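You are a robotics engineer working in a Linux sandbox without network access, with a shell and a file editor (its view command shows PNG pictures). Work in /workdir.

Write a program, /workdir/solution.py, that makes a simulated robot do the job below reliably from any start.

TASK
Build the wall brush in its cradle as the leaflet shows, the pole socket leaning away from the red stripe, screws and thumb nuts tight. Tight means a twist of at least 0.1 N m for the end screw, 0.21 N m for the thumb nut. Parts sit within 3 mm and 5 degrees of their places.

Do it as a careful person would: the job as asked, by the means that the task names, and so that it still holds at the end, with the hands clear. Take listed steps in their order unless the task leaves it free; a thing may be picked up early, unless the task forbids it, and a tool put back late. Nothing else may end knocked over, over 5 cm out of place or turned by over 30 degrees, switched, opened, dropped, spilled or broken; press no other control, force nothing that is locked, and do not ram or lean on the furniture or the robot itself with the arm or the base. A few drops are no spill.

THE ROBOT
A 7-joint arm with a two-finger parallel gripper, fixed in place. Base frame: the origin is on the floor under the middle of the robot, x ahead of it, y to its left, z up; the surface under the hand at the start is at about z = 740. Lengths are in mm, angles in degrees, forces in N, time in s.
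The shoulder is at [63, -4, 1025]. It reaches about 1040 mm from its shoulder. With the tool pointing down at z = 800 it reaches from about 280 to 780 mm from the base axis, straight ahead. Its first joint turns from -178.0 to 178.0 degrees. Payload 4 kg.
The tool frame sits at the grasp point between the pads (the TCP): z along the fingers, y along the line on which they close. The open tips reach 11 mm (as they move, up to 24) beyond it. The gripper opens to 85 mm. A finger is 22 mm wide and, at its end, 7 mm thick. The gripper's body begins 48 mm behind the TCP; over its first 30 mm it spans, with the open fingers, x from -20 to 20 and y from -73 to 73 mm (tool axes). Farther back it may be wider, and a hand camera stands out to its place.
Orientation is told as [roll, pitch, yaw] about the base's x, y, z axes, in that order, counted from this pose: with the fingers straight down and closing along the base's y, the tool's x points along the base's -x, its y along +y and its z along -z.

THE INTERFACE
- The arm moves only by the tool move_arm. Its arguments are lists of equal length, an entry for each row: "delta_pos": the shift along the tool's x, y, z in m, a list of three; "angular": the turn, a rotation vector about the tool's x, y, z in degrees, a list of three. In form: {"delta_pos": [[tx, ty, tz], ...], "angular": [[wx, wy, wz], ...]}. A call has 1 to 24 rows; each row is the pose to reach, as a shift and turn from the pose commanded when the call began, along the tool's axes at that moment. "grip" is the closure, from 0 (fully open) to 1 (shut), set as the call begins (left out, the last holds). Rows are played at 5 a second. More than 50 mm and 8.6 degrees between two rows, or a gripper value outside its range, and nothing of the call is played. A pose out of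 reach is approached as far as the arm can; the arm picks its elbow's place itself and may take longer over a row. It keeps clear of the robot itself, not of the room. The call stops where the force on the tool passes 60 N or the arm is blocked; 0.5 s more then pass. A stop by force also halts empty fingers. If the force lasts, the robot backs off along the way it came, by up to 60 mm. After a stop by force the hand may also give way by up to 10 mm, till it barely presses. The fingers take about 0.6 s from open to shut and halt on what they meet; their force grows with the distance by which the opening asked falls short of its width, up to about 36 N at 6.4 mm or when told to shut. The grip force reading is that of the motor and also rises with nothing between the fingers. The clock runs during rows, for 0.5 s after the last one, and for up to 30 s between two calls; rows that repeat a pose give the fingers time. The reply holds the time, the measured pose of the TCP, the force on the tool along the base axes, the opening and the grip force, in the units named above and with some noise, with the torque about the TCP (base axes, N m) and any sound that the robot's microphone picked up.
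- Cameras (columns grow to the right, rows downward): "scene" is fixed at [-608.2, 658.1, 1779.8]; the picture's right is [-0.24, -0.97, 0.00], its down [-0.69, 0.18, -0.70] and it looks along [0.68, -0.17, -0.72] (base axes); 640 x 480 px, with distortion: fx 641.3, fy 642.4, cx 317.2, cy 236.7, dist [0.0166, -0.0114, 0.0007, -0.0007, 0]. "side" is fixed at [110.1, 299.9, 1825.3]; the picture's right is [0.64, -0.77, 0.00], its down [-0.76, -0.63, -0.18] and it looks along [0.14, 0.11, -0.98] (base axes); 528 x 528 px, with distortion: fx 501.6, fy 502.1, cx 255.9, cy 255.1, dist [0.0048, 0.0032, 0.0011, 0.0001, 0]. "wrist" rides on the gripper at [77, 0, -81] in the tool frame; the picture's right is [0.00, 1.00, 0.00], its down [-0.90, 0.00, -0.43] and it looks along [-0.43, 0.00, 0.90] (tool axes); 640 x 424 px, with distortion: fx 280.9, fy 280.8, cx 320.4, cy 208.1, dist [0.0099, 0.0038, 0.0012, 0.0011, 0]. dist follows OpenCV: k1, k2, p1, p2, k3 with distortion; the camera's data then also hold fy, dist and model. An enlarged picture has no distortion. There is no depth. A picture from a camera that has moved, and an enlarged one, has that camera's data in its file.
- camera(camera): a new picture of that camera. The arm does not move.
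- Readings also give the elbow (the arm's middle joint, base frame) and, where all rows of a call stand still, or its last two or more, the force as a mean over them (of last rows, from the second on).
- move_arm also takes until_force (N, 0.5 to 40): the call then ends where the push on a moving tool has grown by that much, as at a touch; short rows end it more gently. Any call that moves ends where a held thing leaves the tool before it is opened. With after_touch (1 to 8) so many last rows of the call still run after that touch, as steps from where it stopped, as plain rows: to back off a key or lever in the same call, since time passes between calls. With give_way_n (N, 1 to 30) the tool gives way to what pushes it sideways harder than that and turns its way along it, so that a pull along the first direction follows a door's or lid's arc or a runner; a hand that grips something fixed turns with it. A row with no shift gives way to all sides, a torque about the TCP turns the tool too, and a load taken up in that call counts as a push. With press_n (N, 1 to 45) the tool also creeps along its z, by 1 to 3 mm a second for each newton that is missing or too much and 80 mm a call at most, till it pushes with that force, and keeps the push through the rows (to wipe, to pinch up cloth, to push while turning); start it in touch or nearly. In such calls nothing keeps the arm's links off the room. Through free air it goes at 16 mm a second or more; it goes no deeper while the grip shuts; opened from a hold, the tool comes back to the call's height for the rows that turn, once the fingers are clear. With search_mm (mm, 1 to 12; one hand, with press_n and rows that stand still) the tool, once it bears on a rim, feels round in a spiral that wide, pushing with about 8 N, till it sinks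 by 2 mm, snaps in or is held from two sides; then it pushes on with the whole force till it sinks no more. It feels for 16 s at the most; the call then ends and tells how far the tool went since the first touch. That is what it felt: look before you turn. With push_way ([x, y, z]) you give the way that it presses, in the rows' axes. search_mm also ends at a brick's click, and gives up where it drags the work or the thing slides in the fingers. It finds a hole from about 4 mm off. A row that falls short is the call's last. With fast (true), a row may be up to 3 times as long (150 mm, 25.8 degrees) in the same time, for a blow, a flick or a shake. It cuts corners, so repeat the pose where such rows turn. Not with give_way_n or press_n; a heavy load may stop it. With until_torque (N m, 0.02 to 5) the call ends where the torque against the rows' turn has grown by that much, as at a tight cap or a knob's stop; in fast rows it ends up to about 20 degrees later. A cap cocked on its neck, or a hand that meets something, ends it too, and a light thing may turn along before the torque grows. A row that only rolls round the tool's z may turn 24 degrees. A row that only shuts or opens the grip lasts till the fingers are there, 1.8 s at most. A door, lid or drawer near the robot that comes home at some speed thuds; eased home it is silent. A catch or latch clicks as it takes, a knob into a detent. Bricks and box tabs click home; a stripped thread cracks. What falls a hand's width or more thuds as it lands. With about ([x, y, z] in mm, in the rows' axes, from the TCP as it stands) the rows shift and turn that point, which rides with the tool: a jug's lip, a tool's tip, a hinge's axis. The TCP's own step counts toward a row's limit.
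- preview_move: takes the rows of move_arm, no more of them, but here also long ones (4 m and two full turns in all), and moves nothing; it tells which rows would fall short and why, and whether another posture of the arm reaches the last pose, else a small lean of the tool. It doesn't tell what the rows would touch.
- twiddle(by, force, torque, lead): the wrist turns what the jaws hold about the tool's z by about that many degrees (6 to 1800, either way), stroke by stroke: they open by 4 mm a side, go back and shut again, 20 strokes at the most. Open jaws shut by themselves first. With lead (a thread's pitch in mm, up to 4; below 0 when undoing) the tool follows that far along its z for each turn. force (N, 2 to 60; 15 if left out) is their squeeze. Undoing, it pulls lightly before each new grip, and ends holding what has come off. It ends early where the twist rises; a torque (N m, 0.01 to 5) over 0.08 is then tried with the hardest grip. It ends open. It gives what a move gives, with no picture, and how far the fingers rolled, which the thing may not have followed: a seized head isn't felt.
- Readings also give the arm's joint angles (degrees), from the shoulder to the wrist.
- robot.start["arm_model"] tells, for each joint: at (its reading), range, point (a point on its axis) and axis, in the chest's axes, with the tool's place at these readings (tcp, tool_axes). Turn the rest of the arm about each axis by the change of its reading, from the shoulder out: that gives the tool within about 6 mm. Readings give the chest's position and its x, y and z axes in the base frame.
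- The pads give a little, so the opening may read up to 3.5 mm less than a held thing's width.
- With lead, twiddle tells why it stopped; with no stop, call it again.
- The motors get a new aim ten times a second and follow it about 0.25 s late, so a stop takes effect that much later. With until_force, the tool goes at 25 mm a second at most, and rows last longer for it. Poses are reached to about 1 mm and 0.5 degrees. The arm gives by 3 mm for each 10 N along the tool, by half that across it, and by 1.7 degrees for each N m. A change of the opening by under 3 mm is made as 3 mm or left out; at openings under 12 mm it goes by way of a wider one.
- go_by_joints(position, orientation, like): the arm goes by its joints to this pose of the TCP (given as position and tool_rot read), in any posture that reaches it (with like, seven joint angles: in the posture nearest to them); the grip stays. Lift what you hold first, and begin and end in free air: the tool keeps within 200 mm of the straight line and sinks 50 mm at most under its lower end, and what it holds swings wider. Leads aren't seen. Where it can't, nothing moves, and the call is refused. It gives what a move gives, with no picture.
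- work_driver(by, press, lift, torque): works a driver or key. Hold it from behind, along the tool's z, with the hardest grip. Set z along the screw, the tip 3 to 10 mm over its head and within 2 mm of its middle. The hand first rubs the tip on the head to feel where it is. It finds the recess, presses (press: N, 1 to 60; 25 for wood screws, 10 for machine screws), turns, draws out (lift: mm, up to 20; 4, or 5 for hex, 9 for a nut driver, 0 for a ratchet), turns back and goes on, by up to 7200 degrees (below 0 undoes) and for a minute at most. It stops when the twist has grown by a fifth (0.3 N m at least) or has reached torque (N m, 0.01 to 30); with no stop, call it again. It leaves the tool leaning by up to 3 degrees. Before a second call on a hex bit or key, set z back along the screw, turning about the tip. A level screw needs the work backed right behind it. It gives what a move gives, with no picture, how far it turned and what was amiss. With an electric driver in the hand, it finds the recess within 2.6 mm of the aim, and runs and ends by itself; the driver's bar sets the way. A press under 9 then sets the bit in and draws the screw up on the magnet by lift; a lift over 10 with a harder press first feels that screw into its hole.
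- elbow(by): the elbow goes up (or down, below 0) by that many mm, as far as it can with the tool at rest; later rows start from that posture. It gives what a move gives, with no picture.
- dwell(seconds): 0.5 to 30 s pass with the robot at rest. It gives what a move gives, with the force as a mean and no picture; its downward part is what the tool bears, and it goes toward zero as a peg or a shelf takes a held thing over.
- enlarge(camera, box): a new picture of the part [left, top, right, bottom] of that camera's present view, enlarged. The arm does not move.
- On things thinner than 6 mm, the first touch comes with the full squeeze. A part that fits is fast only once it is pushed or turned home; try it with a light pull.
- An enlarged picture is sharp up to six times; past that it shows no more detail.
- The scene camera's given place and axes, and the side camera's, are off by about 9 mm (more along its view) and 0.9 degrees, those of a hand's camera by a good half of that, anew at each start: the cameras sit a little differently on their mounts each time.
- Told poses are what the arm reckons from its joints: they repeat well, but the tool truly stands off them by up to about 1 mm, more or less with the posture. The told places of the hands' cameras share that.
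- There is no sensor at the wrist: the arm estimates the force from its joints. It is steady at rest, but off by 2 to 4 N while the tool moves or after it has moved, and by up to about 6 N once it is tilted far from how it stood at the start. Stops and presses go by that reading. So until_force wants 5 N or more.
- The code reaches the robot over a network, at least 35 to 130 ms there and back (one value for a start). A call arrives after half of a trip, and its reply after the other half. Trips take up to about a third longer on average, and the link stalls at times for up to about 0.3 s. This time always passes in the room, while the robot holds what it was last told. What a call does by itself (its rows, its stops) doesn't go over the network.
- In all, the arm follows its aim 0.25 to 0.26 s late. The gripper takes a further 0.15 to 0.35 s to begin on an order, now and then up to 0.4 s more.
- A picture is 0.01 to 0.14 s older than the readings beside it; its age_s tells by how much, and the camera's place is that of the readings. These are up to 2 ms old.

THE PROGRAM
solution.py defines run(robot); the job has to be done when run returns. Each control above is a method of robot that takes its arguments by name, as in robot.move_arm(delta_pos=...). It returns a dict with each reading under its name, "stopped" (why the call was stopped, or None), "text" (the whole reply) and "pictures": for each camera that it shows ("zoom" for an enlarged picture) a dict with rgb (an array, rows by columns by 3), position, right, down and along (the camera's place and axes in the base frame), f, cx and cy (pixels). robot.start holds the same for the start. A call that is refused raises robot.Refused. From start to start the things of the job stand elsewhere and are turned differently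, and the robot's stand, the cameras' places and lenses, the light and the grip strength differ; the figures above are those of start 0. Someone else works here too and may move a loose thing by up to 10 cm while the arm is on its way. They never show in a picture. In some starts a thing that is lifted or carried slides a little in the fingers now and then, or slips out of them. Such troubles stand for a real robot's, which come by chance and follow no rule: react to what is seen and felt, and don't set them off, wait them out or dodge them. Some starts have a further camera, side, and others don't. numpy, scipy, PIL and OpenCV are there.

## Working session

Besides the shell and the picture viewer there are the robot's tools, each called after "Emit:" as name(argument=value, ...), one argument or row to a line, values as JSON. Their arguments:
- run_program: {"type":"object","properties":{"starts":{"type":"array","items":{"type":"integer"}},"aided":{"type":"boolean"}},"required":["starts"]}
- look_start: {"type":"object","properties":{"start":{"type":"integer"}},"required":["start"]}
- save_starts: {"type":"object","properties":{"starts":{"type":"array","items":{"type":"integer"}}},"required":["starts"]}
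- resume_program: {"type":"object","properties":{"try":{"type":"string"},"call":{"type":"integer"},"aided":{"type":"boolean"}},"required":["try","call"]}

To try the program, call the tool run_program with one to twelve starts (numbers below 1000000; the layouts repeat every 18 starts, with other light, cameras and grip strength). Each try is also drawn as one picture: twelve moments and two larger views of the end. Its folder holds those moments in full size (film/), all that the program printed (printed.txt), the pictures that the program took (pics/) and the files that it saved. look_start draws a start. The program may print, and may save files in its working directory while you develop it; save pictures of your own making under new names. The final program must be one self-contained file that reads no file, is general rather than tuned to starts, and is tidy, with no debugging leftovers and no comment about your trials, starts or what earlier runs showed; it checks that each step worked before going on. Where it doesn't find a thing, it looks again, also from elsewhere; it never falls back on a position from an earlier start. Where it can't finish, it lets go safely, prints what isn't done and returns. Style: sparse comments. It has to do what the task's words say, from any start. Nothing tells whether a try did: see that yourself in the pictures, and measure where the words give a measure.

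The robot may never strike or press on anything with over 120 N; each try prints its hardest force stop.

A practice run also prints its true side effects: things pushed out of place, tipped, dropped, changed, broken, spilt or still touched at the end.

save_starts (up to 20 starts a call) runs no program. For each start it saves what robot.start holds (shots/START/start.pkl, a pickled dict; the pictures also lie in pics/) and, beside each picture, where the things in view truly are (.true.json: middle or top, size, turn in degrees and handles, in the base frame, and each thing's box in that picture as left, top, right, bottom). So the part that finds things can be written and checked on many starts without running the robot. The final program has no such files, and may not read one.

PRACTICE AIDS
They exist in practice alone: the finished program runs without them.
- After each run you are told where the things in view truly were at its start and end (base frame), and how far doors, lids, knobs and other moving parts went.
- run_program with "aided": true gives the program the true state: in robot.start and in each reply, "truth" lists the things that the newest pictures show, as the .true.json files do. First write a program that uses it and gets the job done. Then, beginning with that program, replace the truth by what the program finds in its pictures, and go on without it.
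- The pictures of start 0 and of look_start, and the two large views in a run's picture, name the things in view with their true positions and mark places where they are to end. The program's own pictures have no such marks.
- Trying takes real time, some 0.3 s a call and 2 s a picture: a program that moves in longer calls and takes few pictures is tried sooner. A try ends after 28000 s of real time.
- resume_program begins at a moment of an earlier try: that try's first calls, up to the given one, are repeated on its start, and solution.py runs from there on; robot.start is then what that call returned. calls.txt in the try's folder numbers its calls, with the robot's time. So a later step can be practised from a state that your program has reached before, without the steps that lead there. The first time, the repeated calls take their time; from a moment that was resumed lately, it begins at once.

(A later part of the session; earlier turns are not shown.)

View /tmp/m.png

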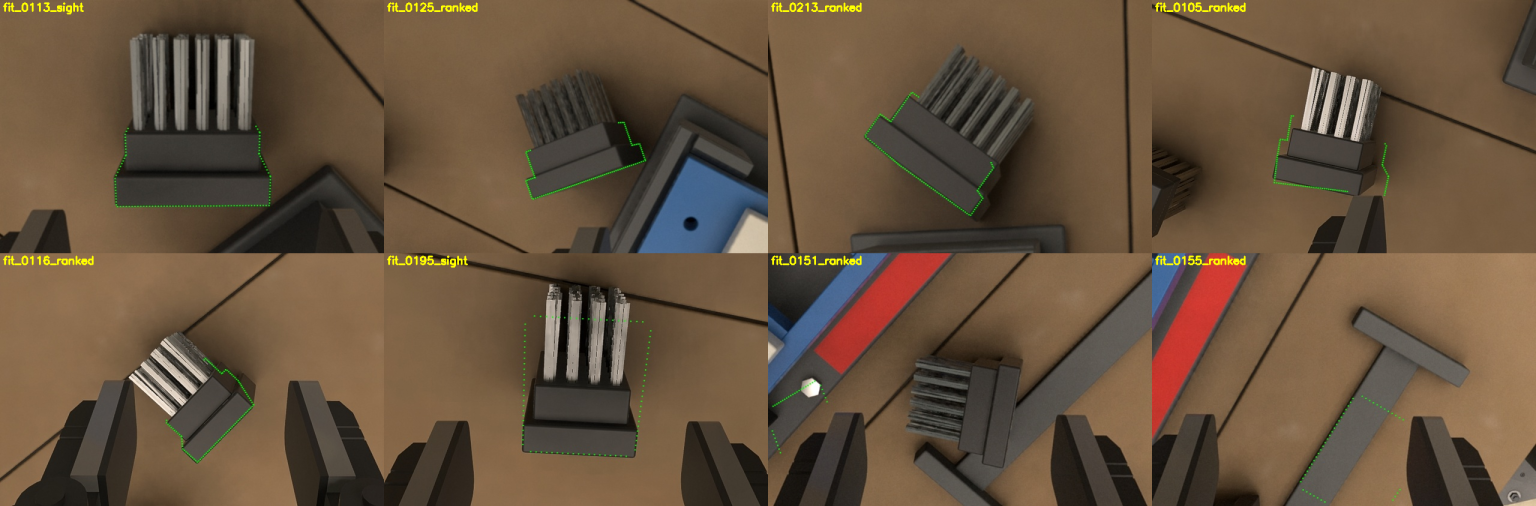

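```bash
cd /workdir; ls; wc -l dev/p*.py
```

```text
dev
pics
runs
shots
solution.py
start0
   199 dev/p1_geo.py
   227 dev/p2_arm.py
   102 dev/p3_eye.py
   138 dev/p4_parts.py
   233 dev/p5_fit.py
   181 dev/p6_chart.py
   261 dev/p7_bench.py
   392 dev/p8_hand.py
   318 dev/p9_job.py
  2051 total
```

```bash
cd /workdir; cat dev/p1_geo.py dev/p2*.py
```

```text
"""Builds the wall brush in its cradle, guided by the wrist camera. Lengths in mm, angles in degrees."""
import collections
import contextlib
import functools
import itertools

import cv2
import numpy as np
from scipy import ndimage
from scipy.spatial.transform import Rotation

UP = np.array([0.0, 0.0, 1.0])
TOOL_DOWN = np.diag([-1.0, 1.0, -1.0, 1.0])


class Trouble(Exception):
    """A step did not work out."""


# ---------------------------------------------------------------- geometry

def shift(x=0.0, y=0.0, z=0.0):
    T = np.eye(4)
    T[:3, 3] = x, y, z
    return T


def turn(x=0.0, y=0.0, z=0.0):
    """The turn given by a rotation vector."""
    T = np.eye(4)
    T[:3, :3] = cv2.Rodrigues(np.radians(np.array([x, y, z], float)))[0]
    return T


def twist(v):
    return shift(*v[:3]) @ turn(*v[3:6])


def untwist(T):
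    return np.r_[T[:3, 3], Rotation.from_matrix(T[:3, :3]).as_rotvec(degrees=True)]


def inv(T):
    out = np.eye(4)
    out[:3, :3] = T[:3, :3].T
    out[:3, 3] = -T[:3, :3].T @ T[:3, 3]
    return out


def apply(T, points):
    return np.asarray(points, float) @ T[:3, :3].T + T[:3, 3]


def norm(v):
    return np.linalg.norm(v, axis=-1)


def unit(v):
    v = np.asarray(v, float)
    return v / np.maximum(norm(v), 1e-9)[..., None]


def wrap(angle, period=360.0):
    return (angle + period / 2) % period - period / 2


def bearing(v):
    return np.degrees(np.arctan2(v[..., 1], v[..., 0]))


def heading(T):
    return float(bearing(T[:3, 0]))


def slope(T):
    return float(np.degrees(np.arccos(np.clip(T[2, 2], -1, 1))))


def gap(A, B):
    """Distance and angle between two poses."""
    v = untwist(inv(A) @ B)
    return norm(v[:3]), norm(v[3:])


def tool_pose(position, yaw, lean=(0.0, 0.0)):
    """Fingers down at this yaw, then swung so that they point along the level vector lean by its length."""
    return shift(*position) @ turn(lean[1], -lean[0], 0) @ turn(z=yaw) @ TOOL_DOWN


def yaw_and_lean(T):
    z = T[:3, 2]
    lean = unit(z[:2]) * np.degrees(np.arccos(np.clip(-z[2], -1, 1)))
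    return heading(turn(-lean[1], lean[0], 0) @ T @ TOOL_DOWN), lean


def polar(radius, angle):
    return radius * np.array([np.cos(np.radians(angle)), np.sin(np.radians(angle))])


def box(x, y, z):
    """A box as (pose, half sizes); each argument is a (low, high) pair or a half size."""
    ends = np.array([(-a, a) if np.isscalar(a) else sorted(a) for a in (x, y, z)], float)
    return shift(*ends.mean(1)), (ends[:, 1] - ends[:, 0]) / 2


def bar(a, b, half_x, half_y):
    """A box from a to b, both given as (y, z)."""
    (y, z), (dy, dz) = np.add(a, b) / 2, np.subtract(b, a)
    return (shift(0, y, z) @ turn(x=-np.degrees(np.arctan2(dy, dz))),
            np.array([half_x, half_y, np.hypot(dy, dz) / 2]))


def placed(T, boxes):
    return [(T @ pose, half) for pose, half in boxes]


def corners(boxes, grow=0.0):
    signs = np.array(list(itertools.product((-1, 1), repeat=3)))
    return [apply(pose, signs * (half + grow)) for pose, half in boxes]


def hull(points):
    return cv2.convexHull(points[:, :2].astype(np.float32))[:, 0]


def skin(boxes, spacing):
    """Points that cover the faces of the boxes."""
    out = []
    for pose, half in boxes:
        axes = [np.linspace(-h, h, int(np.ceil(2 * h / spacing)) + 1) for h in half]
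        grid = np.stack(np.meshgrid(*axes), -1).reshape(-1, 3)
        out.append(apply(pose, grid[(np.abs(grid) >= half - 1e-6).any(1)]))
    return np.concatenate(out)


def distance(points, boxes):
    """Signed distance from each point to the nearest box."""
    best = np.full(points.shape[:-1], 1e3, np.float32)
    points = points.astype(np.float32)
    for pose, half in boxes:
        back = inv(pose).astype(np.float32)
        d = np.abs(points @ back[:3, :3].T + back[:3, 3]) - half.astype(np.float32)
        outside = np.maximum(d, 0)
        deepest = np.maximum(np.maximum(d[..., 0], d[..., 1]), d[..., 2])
        best = np.minimum(best, np.sqrt(np.einsum('...i,...i', outside, outside)) + np.minimum(deepest, 0))
    return best


def inset(outline, points):
    """How far the points lie inside a convex outline."""
    sides = unit(np.roll(outline, -1, 0) - outline)
    inward = sides[:, ::-1] * [-1, 1]
    return (points[..., :2] @ inward.T - (outline * inward).sum(1)).min(-1)


def hidden(eye, points, boxes, margin=0.0):
    """Which points lie behind a box as seen from the eye."""
    out = np.zeros(len(points), bool)
    for pose, half in boxes:
        back = inv(pose)
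        start = apply(back, eye)
        ray = apply(back, points) - start
        ray[np.abs(ray) < 1e-9] = 1e-9
        a, b = (-half - margin - start) / ray, (half + margin - start) / ray
        enter, leave = np.minimum(a, b).max(1), np.maximum(a, b).min(1)
        out |= (enter < leave) & (enter > 0) & (enter < 1)
    return out


# ---------------------------------------------------------------- the hand

def fingertip(opening):
    """How far the tips reach beyond the TCP."""
    return float(np.sqrt(57.5 ** 2 - (opening / 2 - 5.7) ** 2) - 33.3)


def finger_boxes(opening):
    tip, out = fingertip(opening), []
    knuckle = np.array([62, -63 - 24 * opening / 85])
    for side in (1, -1):
        y, mirror = side * opening / 2, np.array([side, 1])
        out += [box(11, (y, y + side * 7.5), (tip - 16, tip)),
                box(11, (y, y + side * 13), (tip - 38, tip - 16)),
                box(14, (y, y + side * 27), (tip - 56, tip - 38)),
                bar((y + side * 24, tip - 46), knuckle * mirror, 14, 9),
                bar((y + side * 8, tip - 44), (side * 13, -77), 20, 7)]
    return out


PALM = [box(20, 45, (-100, -52)), box(36, 40, (-142, -72))]
HAND_BODY = PALM + [box(44, 44, (-355, -142)), box((35, 90), 48, (-172, -132)), box((-60, -35), 24, (-150, -95)),
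                    box((62, 108), 17, (-116, -72)), box((35, 75), 10, (-135, -95))]
BODY_POINTS = skin(HAND_BODY, 23)


@functools.lru_cache(None)
def finger_points(opening):
    fingers = finger_boxes(opening)
    return np.r_[skin(fingers[::5], 5.6), skin(fingers, 14)]


# ---------------------------------------------------------------- the arm

class Arm:
    """Reads the robot, tells what it can reach and plays paths."""

    def __init__(self, robot):
        self.robot = robot
        self.read(robot.start)
        model = robot.start['arm_model']
        points = np.array(model['point']) + robot.start['chest position']
        self.shoulder = np.r_[points[0, :2], points[1, 2]]
        self.upper, self.fore = norm(points[3] - points[1]), norm(points[5] - points[3])
        self.hand = norm(np.array(model['tcp']) - model['point'][5])
        self.asked, self.load, self.bumped = self.opening, None, False

    def read(self, reply):
        self.reply = reply
        if reply.get('position') is not None:
            self.pose = shift(*reply['position'])
            self.pose[:3, :3] = Rotation.from_euler('xyz', reply['tool_rot'], degrees=True).as_matrix()
            self.pose = self.pose @ TOOL_DOWN
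            self.opening = reply['gripper_width']
            self.force = np.array(reply['contact_force'])
            self.joints = np.array(reply['joint angles'])
            self.elbow = np.array(reply['elbow'])
        return reply

    def call(self, control, **arguments):
        try:
            reply = self.read(getattr(self.robot, control)(**arguments))
        except self.robot.Refused as refusal:
            raise Trouble(f'{control} was refused: {refusal}')
        if self.load is not None and self.opening < self.load - 3.5:
            self.load = None
            raise Trouble('it slipped from the fingers')
        return reply

    def posture(self, poses):
        """Joint angles and elbow places for these poses, with the elbow at its highest."""
        poses = np.asarray(poses).reshape(-1, 4, 4)
        z, y = poses[:, :3, 2], poses[:, :3, 1]
        d = poses[:, :3, 3] - self.hand * z - self.shoulder
        a, b, length = self.upper, self.fore, norm(d)
        bend = np.arccos(np.clip((length ** 2 - a * a - b * b) / (2 * a * b), -1, 1))
        pitch = np.arccos(d[:, 2] / length) - np.arctan2(b * np.sin(bend), a + b * np.cos(bend))
        out = unit(d * [1, 1, 0])
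        across = np.cross(UP, out)
        elbow = self.shoulder + a * (out * np.sin(pitch)[:, None] + UP * np.cos(pitch)[:, None])
        fore = out * np.sin(pitch + bend)[:, None] + UP * np.cos(pitch + bend)[:, None]
        hinge = unit(np.cross(fore, z))

        def between(u, v, axis):
            return np.arctan2((np.cross(u, v) * axis).sum(1), (u * v).sum(1))

        angles = [np.radians(bearing(d)), pitch, 0 * pitch, bend, between(across, hinge, -fore),
                  between(fore, z, hinge), between(hinge, -y, -z)]
        return np.degrees(np.stack(angles, 1)), elbow

    def slack(self, poses):
        """Degrees that each pose leaves to the nearest joint limit or singularity."""
        q = self.posture(poses)[0]
        return np.min([q[:, 3] - 12, 2 * (144 - q[:, 3]), 160 - np.abs(q[:, 4]), 113 - q[:, 5],
                       q[:, 5] - 3 - np.minimum(np.abs(q[:, 4]) / 4, 13), 166 - np.abs(q[:, 6])], 0)

    def within_reach(self, pose):
        """The pose, drawn in or pushed out as far as the arm's length asks."""
        d = pose[:3, 3] - self.hand * pose[:3, 2] - self.shoulder
        spans = [self.upper ** 2 + self.fore ** 2 + 2 * self.upper * self.fore * np.cos(np.radians(bend))
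                 for bend in (143, 12.5)]
        near, far = np.sqrt(np.maximum(np.array(spans) - d[2] ** 2, 1))
        radius = norm(d[:2])
        return shift(*(unit(d[:2]) * (np.clip(radius, near, far) - radius))) @ pose

    def raise_elbow(self):
        drop = self.posture(self.pose)[1][0, 2] - self.elbow[2]
        if drop > 6:
            self.call('elbow', by=float(drop + 5))

    def play(self, poses, rest=1, **options):
        """One row for each pose; returns why the arm stopped, or None."""
        poses = list(poses) + [poses[-1]] * rest
        while poses:
            count = min(len(poses), 24)
            rows = np.array([untwist(inv(self.pose) @ pose) for pose in poses[:count]])
            far = np.flatnonzero(norm(rows[:, 3:]) > 100)
            count = far[0] if len(far) else count
            reply = self.call('move_arm', delta_pos=(rows[:count, :3] / 1000).tolist(),
                              angular=rows[:count, 3:].tolist(), **options)
            if reply['stopped']:
                return reply['stopped']
            if poses[count:] and np.greater(gap(self.pose, poses[count - 1]), (12, 2)).any():
                return 'a row fell short'
            poses = poses[count:]
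        return None

    def line(self, goal, step=25.0, spin=6.0, **options):
        v = untwist(inv(self.pose) @ goal)
        count = int(np.ceil(max(norm(v[:3]) / step, norm(v[3:]) / spin, 1)))
        return self.play([self.pose @ twist(v * (i + 1) / count) for i in range(count)], **options)

    def settle(self, goal, within=0.5, point=(0, 0, 0)):
        """Brings this point of the tool to its place; very short moves are not followed, so each starts from above."""
        if max(gap(self.pose, goal)) > 7:
            self.line(shift(z=4) @ goal, step=15)
        aim = goal
        for count in range(10):
            if self.play([shift(z=4) @ aim, aim]):
                raise Trouble('the hand met something')
            off, askew = apply(goal, point) - apply(self.pose, point), untwist(inv(self.pose) @ goal)[3:]
            if norm(off[:2]) < within * max(count / 4, 1) and norm(askew) < 0.7:
                return
            aim = shift(*0.7 * off) @ self.pose @ shift(*point) @ turn(*0.6 * askew) @ shift(*np.negative(point))

    def grip(self, opening):
        self.asked, self.load = opening, None
        self.play([self.pose], rest=4, grip=float(np.clip(1 - opening / 85, 0, 1)))

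    def roll(self, by, step, **options):
        """Turns the hand about its z in rows of this step."""
        angles = np.linspace(0, by, int(np.ceil(abs(by) / step)) + 1)[1:]
        self.call('move_arm', delta_pos=[[0, 0, 0] for _ in angles],
                  angular=[[0, 0, float(angle)] for angle in angles], **options)

    def sweep(self, start, goal, laps=0):
        """Poses from start to goal, a row apart, turning the long way round if laps is not 0."""
        (yaw0, lean0), (yaw1, lean1) = yaw_and_lean(start), yaw_and_lean(goal)
        spin, way = wrap(yaw1 - yaw0) + 360 * laps, goal[:3, 3] - start[:3, 3]
        count = int(np.ceil(max(norm(way) / 28, np.hypot(spin, norm(lean1 - lean0)) / 6, 1)))
        return [self.within_reach(tool_pose(start[:3, 3] + t * way, yaw0 + t * spin, lean0 + t * (lean1 - lean0)))
                for t in np.arange(1, count) / count] + [goal]

    def link(self, start, goal):
        """A sweep that the joints can follow, or None."""
        for laps in (0, 1, -1):
            path = self.sweep(start, goal, laps)
            q = self.posture([start] + path)[0]
            if self.slack(path).min() > min(-1, self.slack(start)[0] - 1) and np.abs(np.diff(q, axis=0)).max() < 40:
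                return path
        return None

    def clearance(self, poses, points, boxes):
        """For each pose, the least distance of the points (tool frame) and the forearm from the boxes."""
        poses = np.asarray(poses).reshape(-1, 4, 4)
        wrist, elbow = poses[:, :3, 3] - self.hand * poses[:, :3, 2], self.posture(poses)[1]
        forearm = wrist[:, None] + np.linspace(0, 1, 7)[:, None] * (elbow - wrist)[:, None]
        cloud = points @ poses[:, :3, :3].transpose(0, 2, 1) + poses[:, None, :3, 3]
        low, high = cloud.min((0, 1)), cloud.max((0, 1))
        near = [(pose, half) for pose, half in boxes
                if (np.abs(pose[:3, 3] - (low + high) / 2) - np.abs(pose[:3, :3]) @ half < (high - low) / 2 + 45).all()]
        return np.minimum(np.minimum(distance(cloud, near).min(1), distance(forearm, boxes).min(1) - 55), 45)

    def route(self, goal, points, boxes):
        """A free path to the goal: up, over and down, as low as it can be."""
        start = self.pose
        ends = self.clearance([start, goal], points, boxes)

        def free(path, margin):
            steps = np.array([start] + path)
            run = np.cumsum(norm(np.diff(steps[:, :3, 3], axis=0))
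                            + 100 * norm(np.diff(steps[:, :3, :2], axis=0).reshape(-1, 6)))
            need = np.minimum(np.minimum(ends[0] - 2 + 0.2 * run, ends[1] - 2 + 0.2 * (run[-1] - run)), margin)
            return (self.clearance(path, points, boxes) >= need).all()

        def raised(pose, height):
            return self.within_reach(shift(z=max(height - pose[2, 3], 0)) @ pose)

        def candidates():
            yield 22, [goal]
            base = max(start[2, 3], goal[2, 3])
            for margin, extra in itertools.product((22, 10), (0, 30, 60, 100, 150, 210, 280)):
                yield margin, [raised(start, base + extra), raised(goal, base + extra), goal]
            random = np.random.default_rng(0)
            for margin in np.linspace(22, 4, 300):
                height = base + random.uniform(0, 280)
                middle = (start[:3, 3] + goal[:3, 3]) / 2 + random.normal(0, 110, 3)
                via = tool_pose([*middle[:2], height], random.uniform(0, 360), random.normal(0, 14, 2))
                yield margin, [raised(start, random.uniform(start[2, 3], height)), self.within_reach(via),
                               raised(goal, random.uniform(goal[2, 3], height)), goal]

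        for margin, stops in candidates():
            path = []
            for stop in stops:
                last = path[-1] if path else start
                leg = [] if path and max(gap(last, stop)) < 0.01 else self.link(last, stop)
                if leg is None:
                    break
                path += leg
            else:
                if free(path, margin):
                    return path
        raise Trouble('no free way was found')

    def travel(self, goal, points, boxes):
        if self.joints[5] < 0:
            self.mend_posture()
        for _ in range(4):
            path = self.route(goal, points, boxes)
            while path:
                stopped = self.play(path[:14], rest=0 if path[14:] else 1)
                if stopped and 'force' in stopped:
                    self.bumped = True
                    raise Trouble('the hand met something on its way')
                self.raise_elbow()
                if stopped or gap(self.pose, path[:14][-1])[0] > 12:
                    break
                path = path[14:]
            if max(gap(self.pose, goal)) < 3:
                return
            self.mend_posture()
        raise Trouble('the arm did not get to its goal')

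    def mend_posture(self):
        """If the joints have left the elbow-up posture that all plans assume, rises and brings them back to it."""
        if np.abs(self.posture(self.pose)[0][0] - self.joints).max() < 45:
            return
        height, outward = self.shoulder[2] + 60, bearing(self.pose[:3, 3] - self.shoulder)
        self.line(self.within_reach(shift(z=max(height - self.pose[2, 3], 1)) @ self.pose))
        poses = [tool_pose([*(self.shoulder[:2] + polar(radius, outward)), height], outward + spin)
                 for radius in (500, 420, 580) for spin in (180, 110, 250)]
        for pose in poses:
            angles = Rotation.from_matrix((pose @ TOOL_DOWN)[:3, :3]).as_euler('xyz', degrees=True)
            with contextlib.suppress(Trouble):
                self.call('go_by_joints', position=pose[:3, 3].tolist(), orientation=angles.tolist(),
                          like=self.posture(pose)[0][0].tolist())
                return
```

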